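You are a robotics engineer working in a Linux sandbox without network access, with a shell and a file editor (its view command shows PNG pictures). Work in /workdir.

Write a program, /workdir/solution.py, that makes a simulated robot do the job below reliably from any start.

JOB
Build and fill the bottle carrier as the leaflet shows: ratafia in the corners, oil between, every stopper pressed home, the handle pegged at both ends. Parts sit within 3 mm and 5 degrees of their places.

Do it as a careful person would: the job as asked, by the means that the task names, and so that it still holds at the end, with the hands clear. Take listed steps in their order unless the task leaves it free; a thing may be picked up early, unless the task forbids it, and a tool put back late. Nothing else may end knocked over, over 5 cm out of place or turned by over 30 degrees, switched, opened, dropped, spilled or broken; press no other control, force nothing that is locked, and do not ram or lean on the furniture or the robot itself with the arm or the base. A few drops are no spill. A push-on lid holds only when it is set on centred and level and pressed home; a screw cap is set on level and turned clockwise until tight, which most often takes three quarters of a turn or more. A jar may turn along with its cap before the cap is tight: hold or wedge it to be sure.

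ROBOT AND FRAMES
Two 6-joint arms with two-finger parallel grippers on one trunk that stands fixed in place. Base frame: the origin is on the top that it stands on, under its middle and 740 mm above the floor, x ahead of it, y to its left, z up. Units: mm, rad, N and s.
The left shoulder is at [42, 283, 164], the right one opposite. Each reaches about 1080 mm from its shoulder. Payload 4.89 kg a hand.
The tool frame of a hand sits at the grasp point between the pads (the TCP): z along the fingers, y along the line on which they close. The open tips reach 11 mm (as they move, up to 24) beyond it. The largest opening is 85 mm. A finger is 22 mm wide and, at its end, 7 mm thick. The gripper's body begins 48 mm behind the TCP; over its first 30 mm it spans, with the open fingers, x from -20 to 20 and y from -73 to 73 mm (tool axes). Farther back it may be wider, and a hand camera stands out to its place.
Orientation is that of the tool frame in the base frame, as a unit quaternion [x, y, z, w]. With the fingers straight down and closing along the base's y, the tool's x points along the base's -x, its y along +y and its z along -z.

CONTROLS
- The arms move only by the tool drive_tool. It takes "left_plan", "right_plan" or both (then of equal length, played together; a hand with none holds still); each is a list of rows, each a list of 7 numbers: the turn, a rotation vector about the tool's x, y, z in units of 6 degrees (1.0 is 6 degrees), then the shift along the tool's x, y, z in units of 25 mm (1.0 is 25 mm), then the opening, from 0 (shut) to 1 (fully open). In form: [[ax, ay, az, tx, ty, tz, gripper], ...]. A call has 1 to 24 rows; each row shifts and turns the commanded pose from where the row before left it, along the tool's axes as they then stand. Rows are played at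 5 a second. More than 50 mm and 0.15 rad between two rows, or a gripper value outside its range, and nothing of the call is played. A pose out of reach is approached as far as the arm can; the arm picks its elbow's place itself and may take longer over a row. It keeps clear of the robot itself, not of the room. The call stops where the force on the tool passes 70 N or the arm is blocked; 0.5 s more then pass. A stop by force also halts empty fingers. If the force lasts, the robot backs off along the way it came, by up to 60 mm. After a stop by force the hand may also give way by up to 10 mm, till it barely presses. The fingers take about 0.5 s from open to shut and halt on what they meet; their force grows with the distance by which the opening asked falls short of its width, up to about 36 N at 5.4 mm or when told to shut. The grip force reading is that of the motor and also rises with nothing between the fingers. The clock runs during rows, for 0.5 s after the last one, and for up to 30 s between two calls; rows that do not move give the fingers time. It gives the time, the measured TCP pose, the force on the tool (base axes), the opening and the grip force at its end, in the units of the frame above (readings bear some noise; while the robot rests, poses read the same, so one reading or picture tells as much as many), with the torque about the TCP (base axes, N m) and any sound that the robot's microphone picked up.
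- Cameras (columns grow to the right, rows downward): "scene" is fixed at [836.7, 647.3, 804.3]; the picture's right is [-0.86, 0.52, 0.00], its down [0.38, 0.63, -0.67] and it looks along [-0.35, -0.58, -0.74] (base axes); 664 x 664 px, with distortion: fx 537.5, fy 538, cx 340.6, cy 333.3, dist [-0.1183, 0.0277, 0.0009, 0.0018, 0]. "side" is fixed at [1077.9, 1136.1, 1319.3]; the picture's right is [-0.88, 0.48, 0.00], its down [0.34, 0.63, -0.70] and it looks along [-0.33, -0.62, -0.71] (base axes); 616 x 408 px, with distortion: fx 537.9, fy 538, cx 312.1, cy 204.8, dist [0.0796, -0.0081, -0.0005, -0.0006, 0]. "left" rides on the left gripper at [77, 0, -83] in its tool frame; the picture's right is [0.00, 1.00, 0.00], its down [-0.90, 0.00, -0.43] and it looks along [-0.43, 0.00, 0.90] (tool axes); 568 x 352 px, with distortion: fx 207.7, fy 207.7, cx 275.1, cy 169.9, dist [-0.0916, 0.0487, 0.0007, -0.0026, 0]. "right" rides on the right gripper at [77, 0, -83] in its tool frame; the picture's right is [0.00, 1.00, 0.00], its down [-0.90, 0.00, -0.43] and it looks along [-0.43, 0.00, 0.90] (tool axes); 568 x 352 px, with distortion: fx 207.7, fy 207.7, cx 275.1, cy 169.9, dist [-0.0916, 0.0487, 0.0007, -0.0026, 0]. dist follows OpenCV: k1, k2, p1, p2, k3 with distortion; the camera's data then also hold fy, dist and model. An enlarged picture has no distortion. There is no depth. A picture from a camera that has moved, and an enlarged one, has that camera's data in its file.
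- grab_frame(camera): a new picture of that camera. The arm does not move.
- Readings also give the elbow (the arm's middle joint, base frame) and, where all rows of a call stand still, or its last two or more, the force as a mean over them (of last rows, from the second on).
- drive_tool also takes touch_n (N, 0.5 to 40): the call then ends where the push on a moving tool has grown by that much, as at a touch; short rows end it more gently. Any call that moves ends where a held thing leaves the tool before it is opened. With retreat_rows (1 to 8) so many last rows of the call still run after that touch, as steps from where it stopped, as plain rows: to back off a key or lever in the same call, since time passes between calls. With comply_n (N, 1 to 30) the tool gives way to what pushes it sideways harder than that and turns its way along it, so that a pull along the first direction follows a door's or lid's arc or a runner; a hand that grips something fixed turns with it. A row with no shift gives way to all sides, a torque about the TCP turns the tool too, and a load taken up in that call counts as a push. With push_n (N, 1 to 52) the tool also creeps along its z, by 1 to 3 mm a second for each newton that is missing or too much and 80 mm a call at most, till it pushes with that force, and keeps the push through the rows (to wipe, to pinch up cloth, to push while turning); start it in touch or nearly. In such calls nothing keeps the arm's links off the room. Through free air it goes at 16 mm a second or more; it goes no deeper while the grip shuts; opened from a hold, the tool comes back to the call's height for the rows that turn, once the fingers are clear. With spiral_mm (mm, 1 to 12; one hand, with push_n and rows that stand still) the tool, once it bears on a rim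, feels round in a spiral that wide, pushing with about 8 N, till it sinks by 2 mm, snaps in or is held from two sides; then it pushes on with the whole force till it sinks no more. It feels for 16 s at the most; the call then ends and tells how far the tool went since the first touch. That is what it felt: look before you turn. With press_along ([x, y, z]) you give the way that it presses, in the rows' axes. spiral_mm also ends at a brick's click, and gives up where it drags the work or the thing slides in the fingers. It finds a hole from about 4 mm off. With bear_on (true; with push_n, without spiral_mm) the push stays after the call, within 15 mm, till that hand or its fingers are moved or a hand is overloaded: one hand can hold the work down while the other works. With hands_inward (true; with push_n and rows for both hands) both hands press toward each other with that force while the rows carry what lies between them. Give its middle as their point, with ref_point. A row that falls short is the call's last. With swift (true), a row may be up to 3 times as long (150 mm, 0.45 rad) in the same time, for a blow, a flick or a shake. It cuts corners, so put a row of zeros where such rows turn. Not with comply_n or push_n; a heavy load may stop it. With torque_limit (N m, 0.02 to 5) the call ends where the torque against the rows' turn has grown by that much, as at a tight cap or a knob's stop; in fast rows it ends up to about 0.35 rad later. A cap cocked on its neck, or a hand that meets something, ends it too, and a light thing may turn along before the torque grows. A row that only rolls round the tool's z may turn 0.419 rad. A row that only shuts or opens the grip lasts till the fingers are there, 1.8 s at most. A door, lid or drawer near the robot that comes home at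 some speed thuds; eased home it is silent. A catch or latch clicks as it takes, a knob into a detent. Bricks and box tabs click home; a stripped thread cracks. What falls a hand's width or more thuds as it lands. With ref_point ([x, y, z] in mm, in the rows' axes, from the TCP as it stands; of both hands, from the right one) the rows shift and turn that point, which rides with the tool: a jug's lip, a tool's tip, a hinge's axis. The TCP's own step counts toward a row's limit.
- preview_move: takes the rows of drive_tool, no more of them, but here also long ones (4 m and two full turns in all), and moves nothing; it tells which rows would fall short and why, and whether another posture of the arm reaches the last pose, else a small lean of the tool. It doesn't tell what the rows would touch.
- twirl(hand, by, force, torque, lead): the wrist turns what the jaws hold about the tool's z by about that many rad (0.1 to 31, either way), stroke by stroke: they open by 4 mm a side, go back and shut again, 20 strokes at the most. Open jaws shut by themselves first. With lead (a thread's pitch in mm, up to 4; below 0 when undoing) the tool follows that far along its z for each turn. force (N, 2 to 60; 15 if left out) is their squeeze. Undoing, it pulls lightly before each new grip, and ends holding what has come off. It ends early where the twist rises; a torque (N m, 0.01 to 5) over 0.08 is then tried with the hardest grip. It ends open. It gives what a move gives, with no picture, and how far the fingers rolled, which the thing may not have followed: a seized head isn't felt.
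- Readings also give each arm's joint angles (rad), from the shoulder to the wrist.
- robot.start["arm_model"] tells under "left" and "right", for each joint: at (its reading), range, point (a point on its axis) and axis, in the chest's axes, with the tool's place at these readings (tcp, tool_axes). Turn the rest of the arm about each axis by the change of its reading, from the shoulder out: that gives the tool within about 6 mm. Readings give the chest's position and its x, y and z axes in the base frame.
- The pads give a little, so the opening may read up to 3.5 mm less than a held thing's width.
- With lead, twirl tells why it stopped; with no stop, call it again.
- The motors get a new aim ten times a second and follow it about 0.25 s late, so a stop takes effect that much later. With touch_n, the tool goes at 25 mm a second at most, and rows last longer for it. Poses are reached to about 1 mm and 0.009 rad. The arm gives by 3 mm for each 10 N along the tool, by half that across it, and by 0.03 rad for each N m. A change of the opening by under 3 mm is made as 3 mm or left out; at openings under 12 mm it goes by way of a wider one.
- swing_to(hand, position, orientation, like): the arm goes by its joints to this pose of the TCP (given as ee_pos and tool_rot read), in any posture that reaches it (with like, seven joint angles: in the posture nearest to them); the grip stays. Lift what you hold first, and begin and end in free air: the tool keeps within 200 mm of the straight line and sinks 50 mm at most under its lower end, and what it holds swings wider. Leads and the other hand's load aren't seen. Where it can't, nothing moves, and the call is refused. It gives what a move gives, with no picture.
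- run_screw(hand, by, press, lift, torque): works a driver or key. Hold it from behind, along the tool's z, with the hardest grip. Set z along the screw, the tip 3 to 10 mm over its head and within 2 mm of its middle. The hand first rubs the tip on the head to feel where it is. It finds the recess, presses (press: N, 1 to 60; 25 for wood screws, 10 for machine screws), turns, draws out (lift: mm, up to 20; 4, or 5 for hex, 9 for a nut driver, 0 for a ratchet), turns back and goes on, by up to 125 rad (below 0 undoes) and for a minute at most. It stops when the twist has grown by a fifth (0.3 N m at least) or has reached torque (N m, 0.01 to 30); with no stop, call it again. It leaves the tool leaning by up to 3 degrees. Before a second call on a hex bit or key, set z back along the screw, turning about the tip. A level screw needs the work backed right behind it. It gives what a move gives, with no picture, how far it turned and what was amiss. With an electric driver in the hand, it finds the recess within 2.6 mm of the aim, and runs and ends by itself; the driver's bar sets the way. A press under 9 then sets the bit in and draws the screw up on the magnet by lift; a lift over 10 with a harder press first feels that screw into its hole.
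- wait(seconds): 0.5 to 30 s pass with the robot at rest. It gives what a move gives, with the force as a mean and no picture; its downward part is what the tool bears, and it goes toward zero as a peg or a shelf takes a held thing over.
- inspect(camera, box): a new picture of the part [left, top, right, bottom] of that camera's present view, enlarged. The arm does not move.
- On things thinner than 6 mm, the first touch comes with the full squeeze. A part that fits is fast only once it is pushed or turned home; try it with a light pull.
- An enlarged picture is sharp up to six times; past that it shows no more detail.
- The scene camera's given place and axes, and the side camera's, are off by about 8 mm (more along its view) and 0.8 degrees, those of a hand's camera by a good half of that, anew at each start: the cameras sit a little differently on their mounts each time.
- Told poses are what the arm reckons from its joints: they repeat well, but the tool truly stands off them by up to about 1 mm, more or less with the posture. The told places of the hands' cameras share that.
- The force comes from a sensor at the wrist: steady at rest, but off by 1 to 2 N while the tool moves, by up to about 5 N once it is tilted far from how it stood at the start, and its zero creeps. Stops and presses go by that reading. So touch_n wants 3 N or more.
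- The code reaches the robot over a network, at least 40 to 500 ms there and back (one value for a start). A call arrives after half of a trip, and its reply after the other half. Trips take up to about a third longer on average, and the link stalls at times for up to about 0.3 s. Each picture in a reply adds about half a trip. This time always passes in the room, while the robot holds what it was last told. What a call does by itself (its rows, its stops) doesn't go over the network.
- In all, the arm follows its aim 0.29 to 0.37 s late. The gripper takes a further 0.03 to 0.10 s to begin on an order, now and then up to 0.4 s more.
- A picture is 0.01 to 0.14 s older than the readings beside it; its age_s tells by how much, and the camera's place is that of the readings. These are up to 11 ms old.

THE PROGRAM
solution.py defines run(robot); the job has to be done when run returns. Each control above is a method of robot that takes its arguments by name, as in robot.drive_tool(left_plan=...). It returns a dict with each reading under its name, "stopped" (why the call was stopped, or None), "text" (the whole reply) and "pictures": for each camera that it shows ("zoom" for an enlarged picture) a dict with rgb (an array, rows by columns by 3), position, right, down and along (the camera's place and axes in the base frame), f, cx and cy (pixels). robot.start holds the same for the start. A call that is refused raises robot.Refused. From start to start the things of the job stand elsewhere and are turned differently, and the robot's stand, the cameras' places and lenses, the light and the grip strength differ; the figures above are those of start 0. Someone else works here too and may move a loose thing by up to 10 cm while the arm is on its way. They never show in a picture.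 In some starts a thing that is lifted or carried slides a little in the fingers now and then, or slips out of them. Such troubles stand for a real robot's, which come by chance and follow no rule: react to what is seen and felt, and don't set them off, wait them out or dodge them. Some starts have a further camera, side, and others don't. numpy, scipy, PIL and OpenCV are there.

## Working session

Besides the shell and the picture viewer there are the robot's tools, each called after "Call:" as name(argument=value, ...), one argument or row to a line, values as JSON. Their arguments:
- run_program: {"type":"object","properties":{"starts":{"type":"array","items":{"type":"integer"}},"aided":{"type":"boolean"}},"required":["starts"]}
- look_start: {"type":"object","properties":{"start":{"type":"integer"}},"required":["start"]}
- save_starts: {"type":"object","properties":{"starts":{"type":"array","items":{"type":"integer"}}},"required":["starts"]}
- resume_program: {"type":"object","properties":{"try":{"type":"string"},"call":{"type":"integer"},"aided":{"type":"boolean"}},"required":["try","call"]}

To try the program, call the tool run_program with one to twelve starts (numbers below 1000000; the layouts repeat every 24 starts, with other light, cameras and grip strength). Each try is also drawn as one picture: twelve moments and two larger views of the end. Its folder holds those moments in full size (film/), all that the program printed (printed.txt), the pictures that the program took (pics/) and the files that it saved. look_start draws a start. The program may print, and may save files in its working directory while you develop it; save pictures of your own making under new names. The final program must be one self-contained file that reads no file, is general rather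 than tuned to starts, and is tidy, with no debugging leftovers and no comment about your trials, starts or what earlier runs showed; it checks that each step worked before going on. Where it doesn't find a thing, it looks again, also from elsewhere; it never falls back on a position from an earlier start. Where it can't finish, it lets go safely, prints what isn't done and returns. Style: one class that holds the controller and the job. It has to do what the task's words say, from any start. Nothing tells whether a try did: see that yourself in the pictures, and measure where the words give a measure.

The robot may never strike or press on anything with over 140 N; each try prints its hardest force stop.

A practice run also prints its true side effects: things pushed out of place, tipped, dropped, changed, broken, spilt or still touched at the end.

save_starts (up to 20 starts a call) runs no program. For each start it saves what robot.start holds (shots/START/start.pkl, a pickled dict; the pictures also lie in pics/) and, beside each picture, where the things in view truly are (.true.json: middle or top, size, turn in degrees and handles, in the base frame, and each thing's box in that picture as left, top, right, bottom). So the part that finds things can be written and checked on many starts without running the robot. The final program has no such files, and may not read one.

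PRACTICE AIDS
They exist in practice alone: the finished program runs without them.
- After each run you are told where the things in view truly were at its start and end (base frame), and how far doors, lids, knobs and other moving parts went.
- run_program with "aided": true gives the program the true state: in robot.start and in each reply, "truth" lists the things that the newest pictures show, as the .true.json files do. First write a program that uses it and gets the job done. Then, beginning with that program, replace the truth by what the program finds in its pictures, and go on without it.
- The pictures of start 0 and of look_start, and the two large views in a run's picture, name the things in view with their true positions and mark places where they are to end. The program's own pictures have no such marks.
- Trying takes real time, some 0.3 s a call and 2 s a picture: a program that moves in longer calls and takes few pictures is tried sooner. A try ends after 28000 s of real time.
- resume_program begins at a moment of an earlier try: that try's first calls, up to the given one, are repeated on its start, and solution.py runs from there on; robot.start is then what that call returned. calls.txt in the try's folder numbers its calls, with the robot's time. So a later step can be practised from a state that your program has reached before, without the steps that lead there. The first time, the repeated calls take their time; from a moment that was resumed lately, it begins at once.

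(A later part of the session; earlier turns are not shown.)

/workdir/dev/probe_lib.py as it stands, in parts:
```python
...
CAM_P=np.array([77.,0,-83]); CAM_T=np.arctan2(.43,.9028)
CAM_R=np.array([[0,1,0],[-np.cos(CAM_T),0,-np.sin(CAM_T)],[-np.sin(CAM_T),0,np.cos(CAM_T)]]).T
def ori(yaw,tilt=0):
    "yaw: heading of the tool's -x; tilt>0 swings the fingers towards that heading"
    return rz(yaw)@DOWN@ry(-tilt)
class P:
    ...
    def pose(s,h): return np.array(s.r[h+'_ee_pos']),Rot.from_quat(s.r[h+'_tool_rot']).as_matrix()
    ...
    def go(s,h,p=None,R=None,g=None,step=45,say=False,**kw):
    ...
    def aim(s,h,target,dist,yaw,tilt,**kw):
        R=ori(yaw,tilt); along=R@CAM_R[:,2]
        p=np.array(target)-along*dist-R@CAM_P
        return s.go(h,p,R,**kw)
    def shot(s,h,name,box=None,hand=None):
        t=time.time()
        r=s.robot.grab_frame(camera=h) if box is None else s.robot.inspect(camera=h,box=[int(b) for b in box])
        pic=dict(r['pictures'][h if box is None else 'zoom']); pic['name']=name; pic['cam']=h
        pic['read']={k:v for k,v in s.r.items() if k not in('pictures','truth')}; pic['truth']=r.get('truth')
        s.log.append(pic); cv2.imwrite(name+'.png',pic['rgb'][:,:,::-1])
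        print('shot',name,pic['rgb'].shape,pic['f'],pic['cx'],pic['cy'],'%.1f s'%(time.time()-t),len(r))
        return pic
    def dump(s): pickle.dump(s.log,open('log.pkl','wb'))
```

View /tmp/m.png

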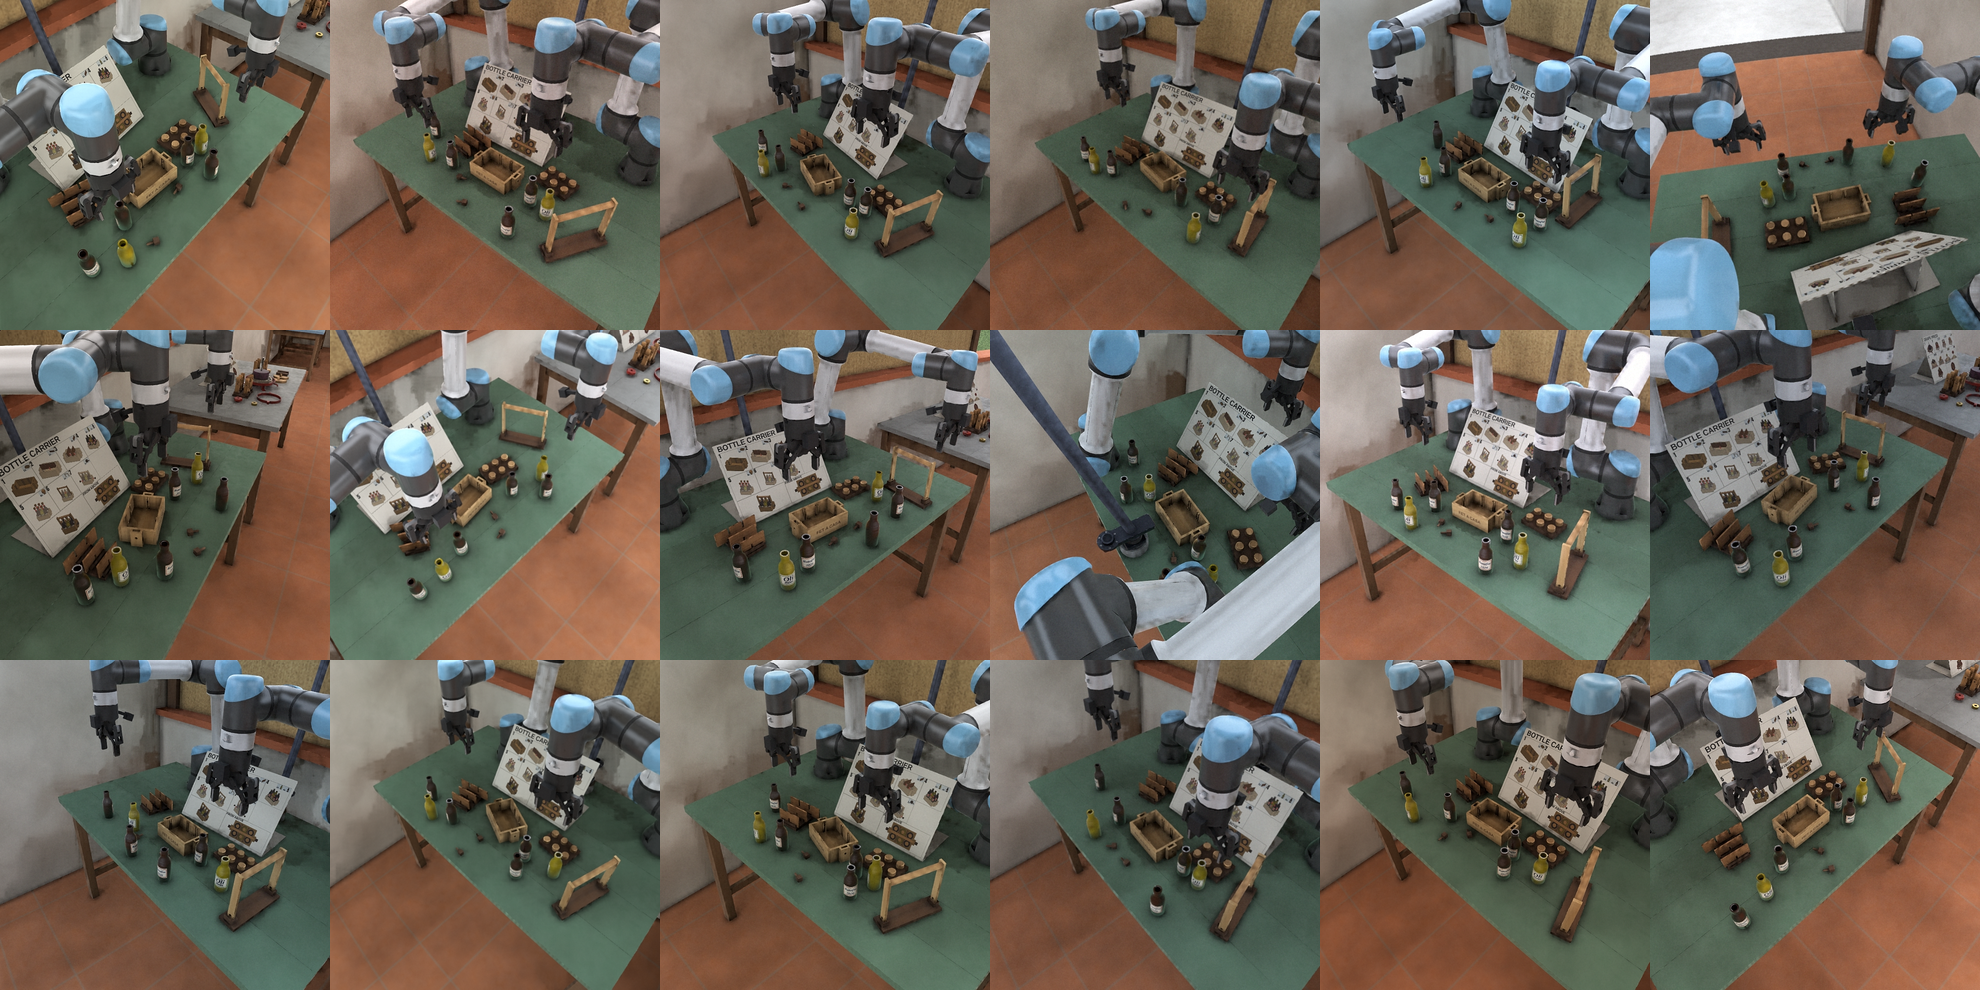

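Call:
run_program(
  starts=[0],
  aided=true,
)

```text
start 0: the program ran to its end; ended at 34 s after 37 calls; force stops 0; side effects: bottle carrier leaflet is still touched; picture: runs/004_start0/film.png
truly, at the start (base frame, mm): wooden bottle carrier middle [457.0, 30.0, 29.0], turned 80.0 degrees; long divider middle [364.0, -179.0, 37.0], turned 71.0 degrees; short divider middle [448.0, -209.0, 37.0], turned 71.0 degrees; short divider middle [406.0, -194.0, 37.0], turned 71.0 degrees; small ratafia bottle middle [586.0, -118.0, 63.0], turned 41.0 degrees; small oil bottle middle [594.0, -231.0, 63.0], turned 72.0 degrees; small ratafia bottle middle [538.0, -306.0, 63.0], turned 177.0 degrees; small ratafia bottle middle [525.0, 221.0, 63.0], turned 115.0 degrees; small oil bottle middle [497.0, 336.0, 63.0], turned -22.0 degrees; small ratafia bottle middle [600.0, 235.0, 63.0], turned 90.0 degrees; carrier handle middle [412.0, 441.0, 100.0], turned -178.0 degrees; handle peg middle [640.0, 25.0, 9.0], turned -91.0 degrees; handle peg middle [565.0, 114.0, 9.0], turned 103.0 degrees; cork stopper middle [418.0, 221.0, 21.0], turned 94.0 degrees; cork stopper middle [415.0, 269.0, 21.0], turned 94.0 degrees; cork stopper middle [412.0, 317.0, 21.0], turned 94.0 degrees
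truly, at the end (base frame, mm): wooden bottle carrier middle [457.0, 30.0, 29.0], turned 80.0 degrees; long divider middle [364.0, -179.0, 37.0], turned 71.0 degrees; short divider middle [448.0, -209.0, 37.0], turned 71.0 degrees; short divider middle [406.0, -194.0, 37.0], turned 71.0 degrees; small ratafia bottle middle [586.0, -118.0, 63.0], turned 41.0 degrees; small oil bottle middle [594.0, -231.0, 63.0], turned 72.0 degrees; small ratafia bottle middle [538.0, -306.0, 63.0], turned 177.0 degrees; small ratafia bottle middle [525.0, 221.0, 63.0], turned 115.0 degrees; small oil bottle middle [497.0, 336.0, 63.0], turned -22.0 degrees; small ratafia bottle middle [600.0, 235.0, 63.0], turned 90.0 degrees; carrier handle middle [412.0, 441.0, 100.0], turned -178.0 degrees; handle peg middle [640.0, 25.0, 9.0], turned -91.0 degrees; handle peg middle [565.0, 114.0, 9.0], turned 103.0 degrees; cork stopper middle [418.0, 221.0, 21.0], turned 94.0 degrees; cork stopper middle [415.0, 269.0, 21.0], turned 94.0 degrees; cork stopper middle [412.0, 317.0, 21.0], turned 94.0 degrees
] [ 0.41 -0.14 -0.19] F [0.7, 0.0, 1.1] T [0.09, 0.12, -0.07] w 85.3 0.0 None [] []
left t 14.3 real 0.6 rows 1 to [463.1  61.4 262.4] err [-0.2 -0.1 -0.1] [-0.02 -0.02 -0.09] F [0.8, 0.0, 1.2] T [0.07, 0.13, -0.07] w 85.3 0.2 None [] []
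shot c2 (352, 568, 3) 207.7 275.1 169.9 0.5 s 5
shot c2z (351, 568, 3) 571.4 282.9 175.2 0.4 s 5
left t 16.6 real 0.6 rows 5 to [442.4 -52.6 216. ] err [-0.6 -0.8  0.2] [-0.06  0.06  0.07] F [-0.2, 0.9, 0.0] T [-0.12, -0.03, 0.01] w 85.3 0.1 None [] []
left t 17.6 real 0.4 rows 1 to [441.8 -53.4 216.2] err [0.2 0.2 0.1] [-0.07  0.09  0.01] F [-0.4, 0.5, -0.3] T [-0.06, -0.07, 0.01] w 85.3 0.0 None [] []
shot c3 (352, 568, 3) 207.7 275.1 169.9 0.6 s 5
shot c3z (351, 568, 3) 571.4 282.9 175.2 0.5 s 5
left t 20.7 real 1.1 rows 23 to [471.6 112.6 216. ] err [ -18.3 -106.6   -0.3] [  -0.51   -0.52 -117.77] F [-0.6, 0.2, 0.0] T [-0.04, -0.08, -0.02] w 85.3 0.1 None [] []
left t 21.7 real 0.7 rows 1 to [453.3   6.  215.7] err [ 0.   0.  -0.1] [-0.03 -0.1  -0.04] F [-0.7, 0.2, 0.1] T [-0.04, -0.09, -0.03] w 85.3 0.1 None [] []
shot c4 (352, 568, 3) 207.7 275.1 169.9 0.5 s 5
shot c4z (351, 568, 3) 571.4 282.9 175.2 0.5 s 5
left t 23.2 real 0.5 rows 16 to [451.4  -1.5 262.2] err [  1.9   7.5 -46.5] [ -15.46   38.42 -113.77] F [-0.5, 0.3, -0.3] T [-0.05, -0.07, -0.01] w 85.3 0.1 None [] []
left t 24.2 real 0.4 rows 1 to [453.3   6.  215.7] err [0.1 0.  0. ] [0. 0. 0.] F [-0.7, 0.4, -0.1] T [-0.07, -0.1, -0.01] w 85.3 0.0 None [] []
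shot c5 (352, 568, 3) 207.7 275.1 169.9 0.5 s 5
shot c5z (351, 568, 3) 571.4 282.9 175.2 0.4 s 5
left t 25.7 real 0.5 rows 4 to [539.6  15.4 216. ] err [-82.7  -7.8  -0.4] [-6.800e-01 -1.000e-02 -2.729e+01] F [-0.5, 1.0, 0.3] T [-0.15, -0.07, 0.0] w 85.3 0.0 None [] []
left t 26.7 real 0.4 rows 1 to [456.9   7.6 215.6] err [-0.1 -0.1  0. ] [ 0.07 -0.14 -0.01] F [-0.7, 0.2, 0.2] T [-0.05, -0.11, -0.03] w 85.3 0.0 None [] []
shot c6 (352, 568, 3) 207.7 275.1 169.9 0.8 s 5
shot c6z (351, 568, 3) 571.4 282.9 175.2 0.5 s 5
left t 32.1 real 1.2 rows 9 to [563.3  91.4 285. ] err [0.8 0.2 0.5] [-0.36 -0.04  0.02] F [0.7, 0.3, 3.0] T [0.1, -0.09, -0.05] w 85.3 0.1 None [] []
left t 33.1 real 0.8 rows 1 to [564.1  91.6 285.5] err [-0.1  0.   0. ] [0.04 0.01 0.1 ] F [0.7, 0.3, 3.0] T [0.09, -0.09, -0.04] w 85.3 0.0 None [] []
shot c7 (352, 568, 3) 207.7 275.1 169.9 0.5 s 5
shot c7z (351, 568, 3) 571.4 282.9 175.2 0.5 s 5
shot sq (351, 568, 3) 351.3 283.1 175.5 0.5 s 5
shot big (351, 568, 3) 198.4 275.4 169.5 0.5 s 5
```

```bash
cd /workdir; head -12 runs/004_start0/printed.txt | cut -c1-260; ls runs/004_start0/film; cat > dev/mont.py <<'E'
import sys,cv2,numpy as np
def mont(ims,cols,out='/tmp/m.png',w=None):
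    ims=[cv2.imread(i) if isinstance(i,str) else i for i in ims]
    if w: ims=[cv2.resize(i,(w,int(i.shape[0]*w/i.shape[1])),interpolation=cv2.INTER_AREA) for i in ims]
    H=max(i.shape[0] for i in ims);W=max(i.shape[1] for i in ims)
    M=np.zeros((H*((len(ims)+cols-1)//cols),W*cols,3),np.uint8)
    for k,i in enumerate(ims): M[(k//cols)*H:(k//cols)*H+i.shape[0],(k%cols)*W:(k%cols)*W+i.shape[1]]=i
    cv2.imwrite(out,M)
if __name__=='__main__': mont(sys.argv[2:],int(sys.argv[1]))
E
cd runs/004_start0; python3 ../../dev/mont.py 3 c0.png c0z.png c1z.png c2.png c2z.png c3z.png c7.png c7z.png big.png
```

```text
right t 2.6 real 1.0 rows 9 to [ 450. -560.  400.] err [-0.2 -0.1 -0.3] [ 0.23 -0.23  0.  ] F [-0.2, 0.0, 0.3] T [-0.02, -0.03, -0.01] w 85.3 0.1 None [] []
left t 4.2 real 0.6 rows 4 to [450. 100. 330.] err [-0.4 -0.5  0.3] [0.23 0.11 0.  ] F [-0.2, 0.6, 0.2] T [-0.08, -0.01, -0.01] w 85.3 0.1 None [] []
left t 5.8 real 0.6 rows 4 to [489.3  30.  232.2] err [ 0.9 -0.2 -0. ] [-0.14 -0.04 -0.09] F [0.1, 0.7, 0.6] T [-0.1, 0.01, 0.0] w 85.3 0.0 None [] []
left t 6.8 real 0.7 rows 1 to [490.2  29.8 232.2] err [-0.3  0.1  0. ] [ 0.11 -0.   -0.02] F [-0.1, 1.1, 0.8] T [-0.14, -0.03, 0.03] w 85.3 0.1 None [] []
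shot c0 (352, 568, 3) 207.7 275.1 169.9 0.5 s 5
shot c0z (351, 568, 3) 571.4 282.9 175.2 0.5 s 5
left t 8.9 real 0.6 rows 4 to [405.   30.  227.8] err [-0.1  0.4  0.2] [-0.46  0.    0.34] F [0.0, 0.5, 0.3] T [-0.07, 0.01, 0.01] w 85.3 0.0 None [] []
left t 9.9 real 0.3 rows 1 to [404.9  30.4 228. ] err [-0.2 -0.1  0.4] [0. 0. 0.] F [0.4, 0.1, 0.5] T [0.01, 0.05, -0.01] w 85.3 0.1 None [] []
shot c1 (352, 568, 3) 207.7 275.1 169.9 0.5 s 5
shot c1z (351, 568, 3) 571.4 282.9 175.2 0.5 s 5
left t 13.3 real 1.1 rows 11 to [462.6  61.5 262.2] err [ 0.5 -0.1  0.2] [ 0.41 -0.14 -0.19] F [0.7, 0.0, 1.1] T [0.09, 0.12, -0.07] w 85.3 0.0 None [] []
left t 14.3 real 0.6 rows 1 to [463.1  61.4 262.4] err [-0.2 -0.1 -0.1] [-0.02 -0.02 -0.09] F [0.8, 0.0, 1.2] T [0.07, 0.13, -0.07] w 85.3 0.2 None [] []
00_0s.png
01_6s.png
02_6s.png
03_13s.png
04_13s.png
05_21s.png
06_21s.png
07_27s.png
08_27s.png
09_32s.png
10_32s.png
11_34s.png
```

View /workdir/runs/004_start0/film.png

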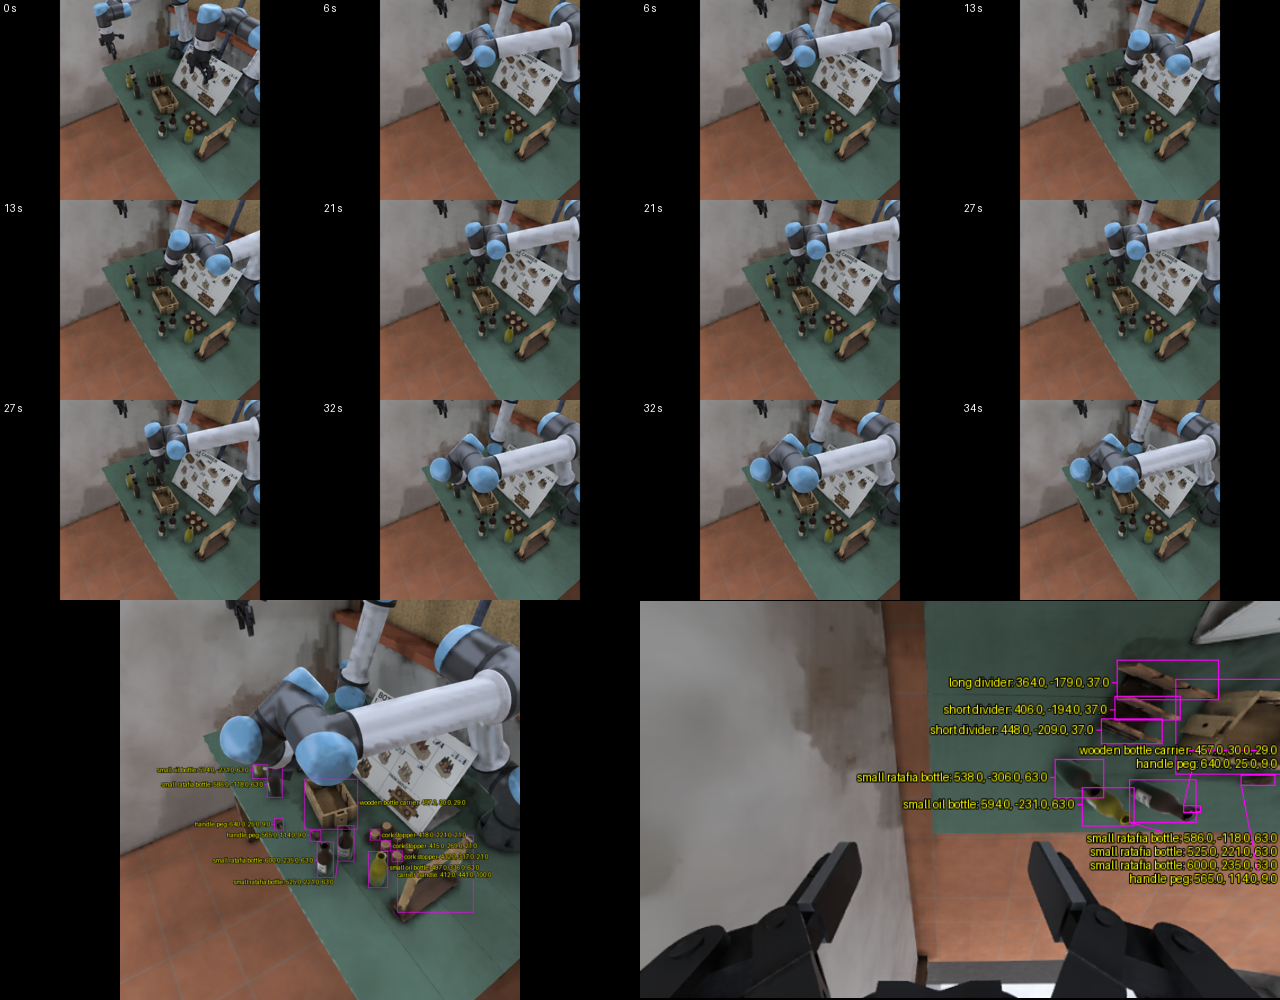

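View /tmp/m.png

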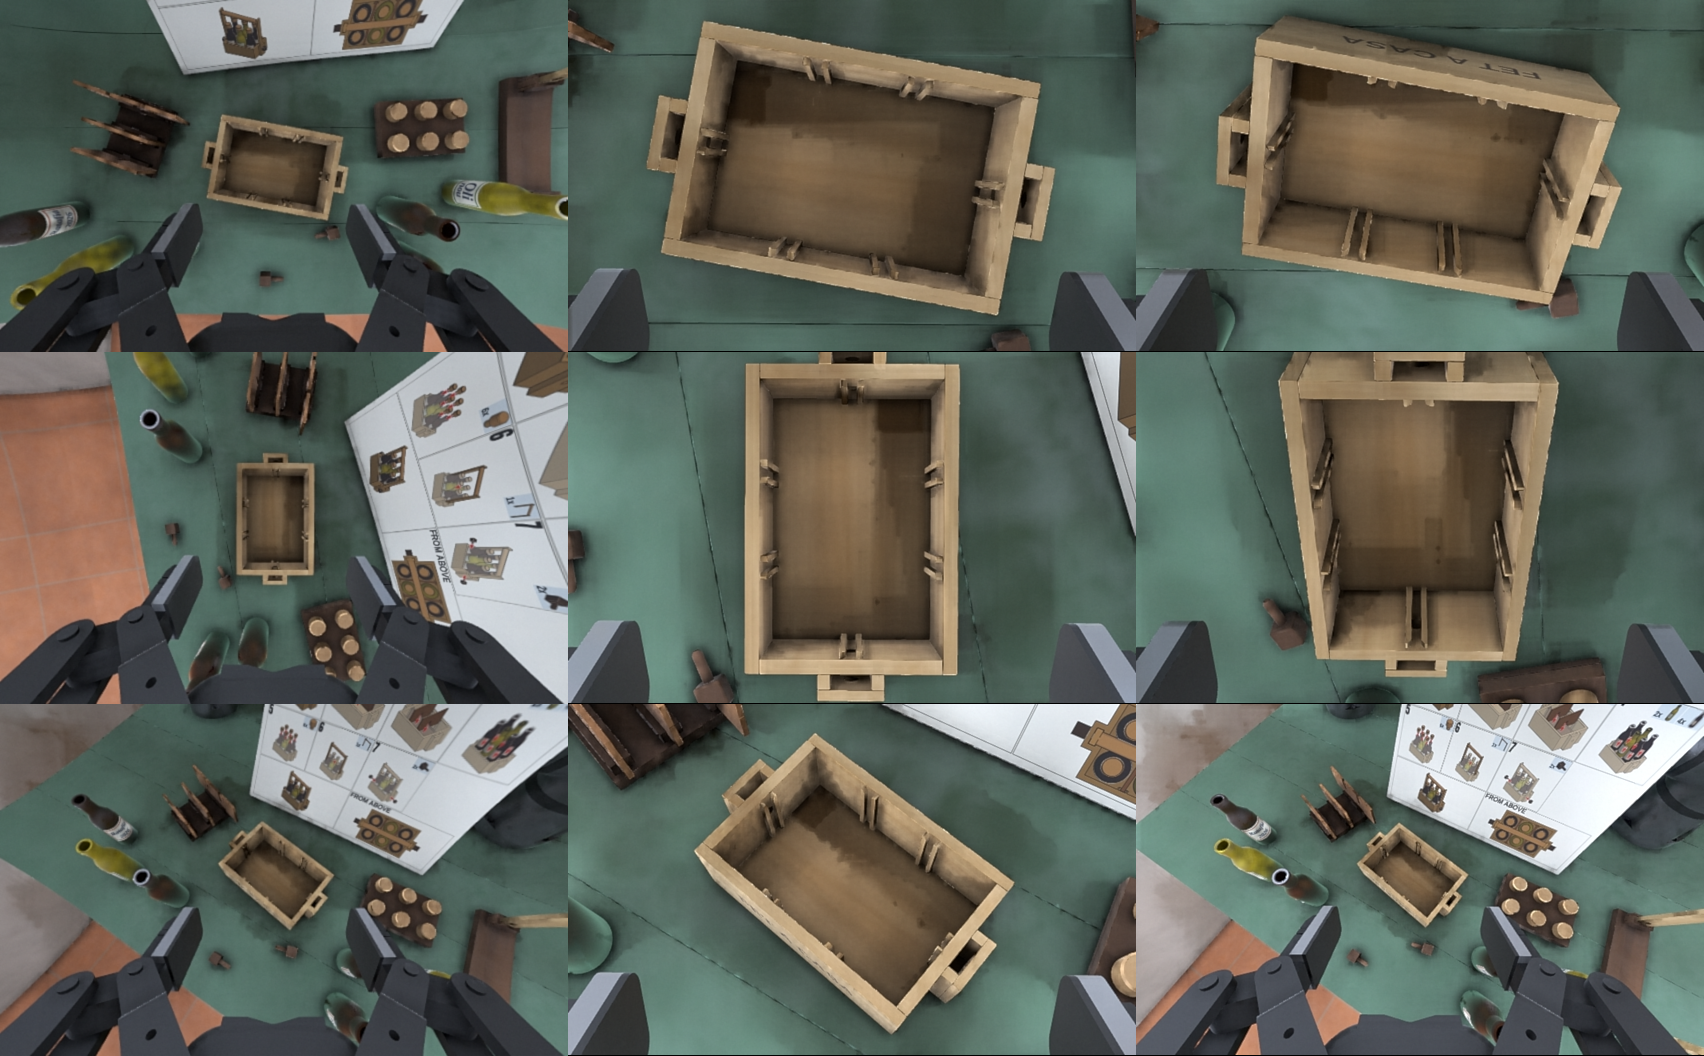

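```bash
cd /workdir/runs/004_start0/film; python3 ../../../dev/mont.py 3 00_0s.png 03_13s.png 11_34s.png; python3 -c "
import cv2;print(cv2.imread('00_0s.png').shape)"; python3 -c "
import pickle
for p in pickle.load(open('../log.pkl','rb'))[::2]: print(p['name'],p['read']['left_joint angles'],p['read']['left_elbow'])"
```

```text
(400, 640, 3)
c0 [0.428, 0.403, 0.0, 1.332, 1.337, 1.395, 0.391] [209.0, 344.0, 555.1]
c1 [0.583, 0.065, 0.0, 1.812, 1.88, 1.564, 0.588] [78.9, 399.0, 587.7]
c2 [0.278, 0.0, 0.0, 1.859, 1.904, 1.143, 1.679] [58.0, 413.0, 589.0]
c3 [0.728, 0.344, 0.0, 1.485, 1.737, 1.714, 2.133] [162.1, 319.1, 564.0]
c4 [0.576, 0.284, 0.0, 1.548, 1.662, 1.576, 3.058] [156.0, 349.1, 571.9]
c5 [0.576, 0.284, 0.0, 1.548, 1.662, 1.576, 3.058] [156.0, 349.1, 571.9]
c6 [0.571, 0.286, 0.0, 1.545, 1.662, 1.576, 3.06] [157.0, 349.1, 572.0]
c7 [0.161, 0.522, 0.0, 1.089, 0.949, 1.101, 0.522] [268.2, 379.0, 533.0]
sq [0.161, 0.522, 0.0, 1.089, 0.949, 1.101, 0.522] [268.2, 379.0, 533.0]
```

View /tmp/m.png

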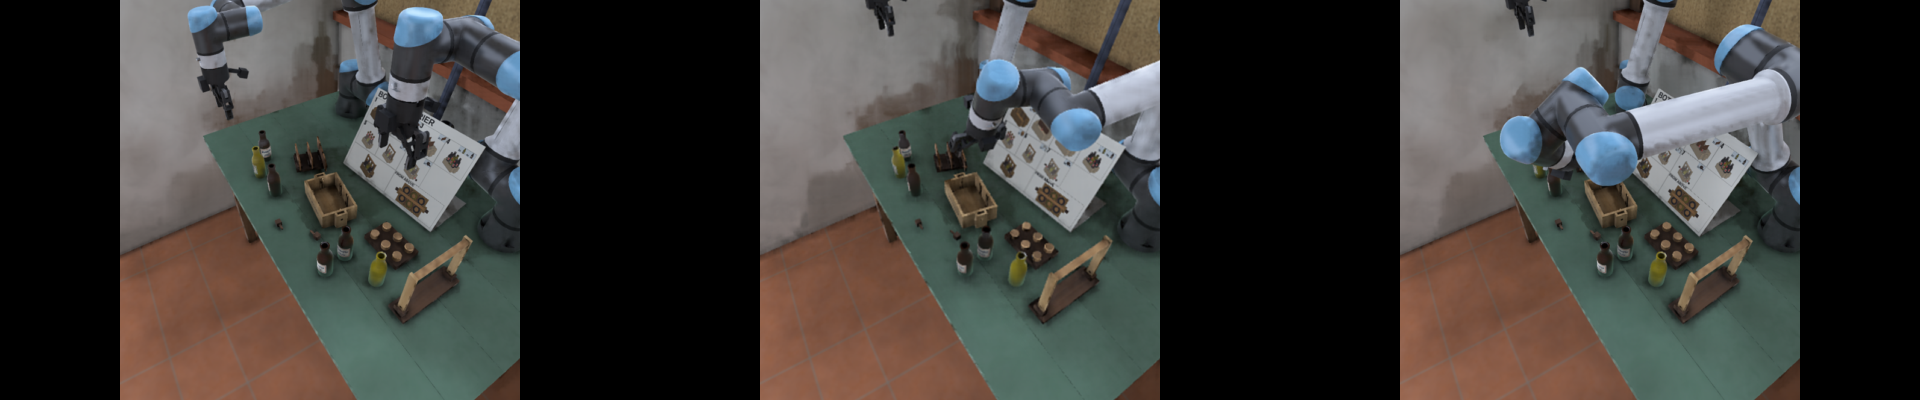

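```bash
cd /workdir; cat dev/probe_lib.py > solution.py; cat >> solution.py <<'E'
def run(robot):
    s=P(robot); D=np.radians
    def zoom(h,name,pt,half):
        p,R=s.pose(h); c=(R@CAM_R).T@(np.array(pt)-p-R@CAM_P)
        u=275.1+207.7*c[0]/c[2]; v=169.9+207.7*c[1]/c[2]; w=max(47,207.7*half/c[2]*1.6)
        s.shot(h,name,[max(0,u-w),max(0,v-w*.62),min(568,u+w),min(352,v+w*.62)])
    def see(h,name,pt,dist,yaw,tilt,half):
        s.aim(h,pt,dist,D(yaw),D(tilt)); s.go(h); zoom(h,name,pt,half)
    # start 3
    C=np.array([438,37,58.]); u=np.array([np.cos(D(93)),np.sin(D(93)),0]); v=np.array([-u[1],u[0],0])
    s.go('left',[500,450,400])
    s.go('right',[450,-100,400]); s.shot('right','r_over')
    s.go('right',[330,-60,400],ori(0,D(-10))); s.shot('right','r_leaf')
    s.go('right',[450,-100,330],ori(0))
    see('right','r_c0',C,260,0,-20,70); see('right','r_c1',C,220,0,5,70)
    see('right','r_sock',C-u*88,135,0,-25,25)
    s.go('right',[450,-50,280],ori(D(45)))
    see('right','r_c2',C,260,90,-5,100);see('right','r_sock2',C-u*100-[0,0,25],230,90,25,40)
    s.go('right',[450,-50,280],ori(0))
    see('right','r_c3',C,260,-90,-5,100)
    s.go('right',[450,-50,280],ori(0))
    see('right','r_d0',[410,-190,40],260,0,-20,70);see('right','r_d1',[365,-185,40],200,0,20,55)
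    s.go('right',[450,-190,280],ori(D(45)))
    see('right','r_d2',[410,-190,40],240,83,-10,80)
    s.go('right',[450,-100,280],ori(0))
    see('right','r_b0',[584,-93,125],150,0,0,25);see('right','r_b1',[584,-93,70],260,0,30,70)
    see('right','r_p0',[615,45,9],150,0,-15,25);see('right','r_p1',[615,45,9],170,0,15,25)
    s.go('right',[500,-150,330],ori(0))
    for g in (1,.5,0):
        s.go('right',g=g); s.go('right'); s.shot('right',f'r_f{g}',[125,165,425,351])
    s.go('right',[500,-250,330],g=1)
    s.go('left',[480,250,330])
    see('left','l_k0',[357,243,35],230,0,-20,55);see('left','l_k1',[381,237,25],150,0,15,25)
    s.go('left',[480,250,330])
    see('left','l_h0',[464,475,180],260,0,-20,100)
    s.go('left',[480,330,330],ori(D(45)))
    see('left','l_h1',[464,475,100],330,88,25,105); zoom('left','l_h2',[554,472,25],30); zoom('left','l_h3',[554,472,175],30)
    s.go('left',[480,330,330],ori(D(0)))
    see('left','l_h4',[554,472,25],330,0,0,30)
    s.go('left',[520,250,330],ori(0))
    see('left','l_c0',C,260,-45,-5,100)
    s.go('left',[520,250,330],ori(0))
    s.go('right',[520,-100,330],ori(0))
    s.go('left',[520,150,330],ori(D(-90),D(50))); s.shot('left','l_g0'); 
    s.go('right',R=ori(D(90))); s.shot('left','l_g1');
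    s.go('right',g=0.3);s.go('right'); s.shot('left','l_g2');
    s.go('left',[520,250,330],ori(0))
    s.dump()
E
```

```text
(no output)
```

Call:
run_program(
  starts=[3],
)

```text
start 3: the program ran to its end; ended at 139 s after 96 calls; force stops 0; side effects: none; picture: runs/005_start3/film.png
truly, at the start (base frame, mm): wooden bottle carrier middle [438.0, 37.0, 29.0], turned 93.0 degrees; long divider middle [365.0, -185.0, 37.0], turned 83.0 degrees; short divider middle [454.0, -196.0, 37.0], turned 83.0 degrees; short divider middle [410.0, -190.0, 37.0], turned 83.0 degrees; small ratafia bottle middle [584.0, -93.0, 63.0], turned -86.0 degrees; small oil bottle middle [519.0, -201.0, 63.0], turned 101.0 degrees; small ratafia bottle middle [532.0, -291.0, 63.0], turned 94.0 degrees; small ratafia bottle middle [498.0, 220.0, 63.0], turned 105.0 degrees; small oil bottle middle [480.0, 348.0, 63.0], turned 89.0 degrees; small ratafia bottle middle [611.0, 246.0, 63.0], turned 83.0 degrees; carrier handle middle [464.0, 475.0, 100.0], turned 178.0 degrees; handle peg middle [615.0, 45.0, 9.0], turned -90.0 degrees; handle peg middle [559.0, 111.0, 9.0], turned -84.0 degrees; cork stopper middle [368.0, 191.0, 21.0], turned 75.0 degrees; cork stopper middle [381.0, 237.0, 21.0], turned 75.0 degrees; cork stopper middle [393.0, 284.0, 21.0], turned 75.0 degrees
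truly, at the end (base frame, mm): wooden bottle carrier middle [438.0, 37.0, 29.0], turned 93.0 degrees; long divider middle [365.0, -185.0, 37.0], turned 83.0 degrees; short divider middle [454.0, -196.0, 37.0], turned 83.0 degrees; short divider middle [410.0, -190.0, 37.0], turned 83.0 degrees; small ratafia bottle middle [584.0, -93.0, 63.0], turned -86.0 degrees; small oil bottle middle [519.0, -201.0, 63.0], turned 101.0 degrees; small ratafia bottle middle [532.0, -291.0, 63.0], turned 94.0 degrees; small ratafia bottle middle [498.0, 220.0, 63.0], turned 105.0 degrees; small oil bottle middle [480.0, 348.0, 63.0], turned 89.0 degrees; small ratafia bottle middle [611.0, 246.0, 63.0], turned 83.0 degrees; carrier handle middle [464.0, 475.0, 100.0], turned 178.0 degrees; handle peg middle [615.0, 45.0, 9.0], turned -90.0 degrees; handle peg middle [559.0, 111.0, 9.0], turned -84.0 degrees; cork stopper middle [368.0, 191.0, 21.0], turned 75.0 degrees; cork stopper middle [381.0, 237.0, 21.0], turned 75.0 degrees; cork stopper middle [393.0, 284.0, 21.0], turned 75.0 degrees
shot r_over (352, 568, 3) 207.7 275.1 169.9 0.6 s 4
shot r_leaf (352, 568, 3) 207.7 275.1 169.9 0.8 s 4
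shot r_c0 (351, 568, 3) 641.4 284.6 180.1 0.8 s 4
shot r_c1 (351, 568, 3) 539.3 281.3 176.8 0.5 s 4
shot r_sock (351, 568, 3) 935.4 288.0 177.5 0.4 s 4
shot r_c2 (351, 568, 3) 440.0 282.5 176.6 0.5 s 4
shot r_sock2 (351, 568, 3) 1000.9 283.7 180.1 0.6 s 4
shot r_c3 (351, 568, 3) 440.2 284.7 178.8 0.6 s 4
shot r_d0 (351, 568, 3) 641.4 284.6 180.1 0.5 s 4
shot r_d1 (351, 568, 3) 629.1 281.3 176.9 0.7 s 4
shot r_d2 (351, 568, 3) 510.9 282.6 177.9 0.5 s 4
shot r_b0 (351, 568, 3) 1046.3 281.1 182.7 0.5 s 4
shot r_b1 (351, 568, 3) 641.4 287.9 177.0 0.5 s 4
shot r_p0 (351, 568, 3) 1046.3 291.4 182.7 0.5 s 4
shot r_p1 (351, 568, 3) 1185.1 283.9 177.8 0.5 s 4
shot r_f1 (351, 568, 3) 375.7 282.1 9.3 0.5 s 4
shot r_f0.5 (351, 568, 3) 375.7 282.1 9.3 0.5 s 4
shot r_f0 (351, 568, 3) 375.7 282.1 9.3 0.5 s 4
shot l_k0 (351, 568, 3) 728.7 277.9 178.8 0.5 s 4
shot l_k1 (351, 568, 3) 1061.8 289.1 174.9 0.5 s 4
shot l_h0 (351, 568, 3) 442.9 282.3 180.0 0.5 s 4
shot l_h1 (351, 568, 3) 539.7 284.1 174.0 0.5 s 4
shot l_h2 (351, 568, 3) 1225.8 579.3 361.8 0.5 s 4
shot l_h3 (351, 568, 3) 1214.4 685.1 -82.6 0.5 s 4
shot l_h4 (351, 568, 3) 1225.8 283.9 177.9 0.5 s 4
shot l_c0 (351, 568, 3) 440.4 284.7 176.6 0.5 s 4
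shot l_g0 (352, 568, 3) 207.7 275.1 169.9 0.8 s 4
shot l_g1 (352, 568, 3) 207.7 275.1 169.9 0.5 s 4
shot l_g2 (352, 568, 3) 207.7 275.1 169.9 0.8 s 4
```

```bash
cd /workdir/runs/005_start3; python3 ../../dev/mont.py 3 r_over.png r_leaf.png r_sock.png r_sock2.png r_d0.png r_d1.png r_d2.png r_b0.png r_b1.png r_p0.png r_p1.png r_c1.png; cp /tmp/m.png /tmp/m1.png;  python3 ../../dev/mont.py 3 r_f1.png r_f0.5.png r_f0.png l_k0.png l_k1.png l_h0.png l_h1.png l_h2.png l_h3.png l_g0.png l_g1.png l_g2.png
```

```text
(no output)
```

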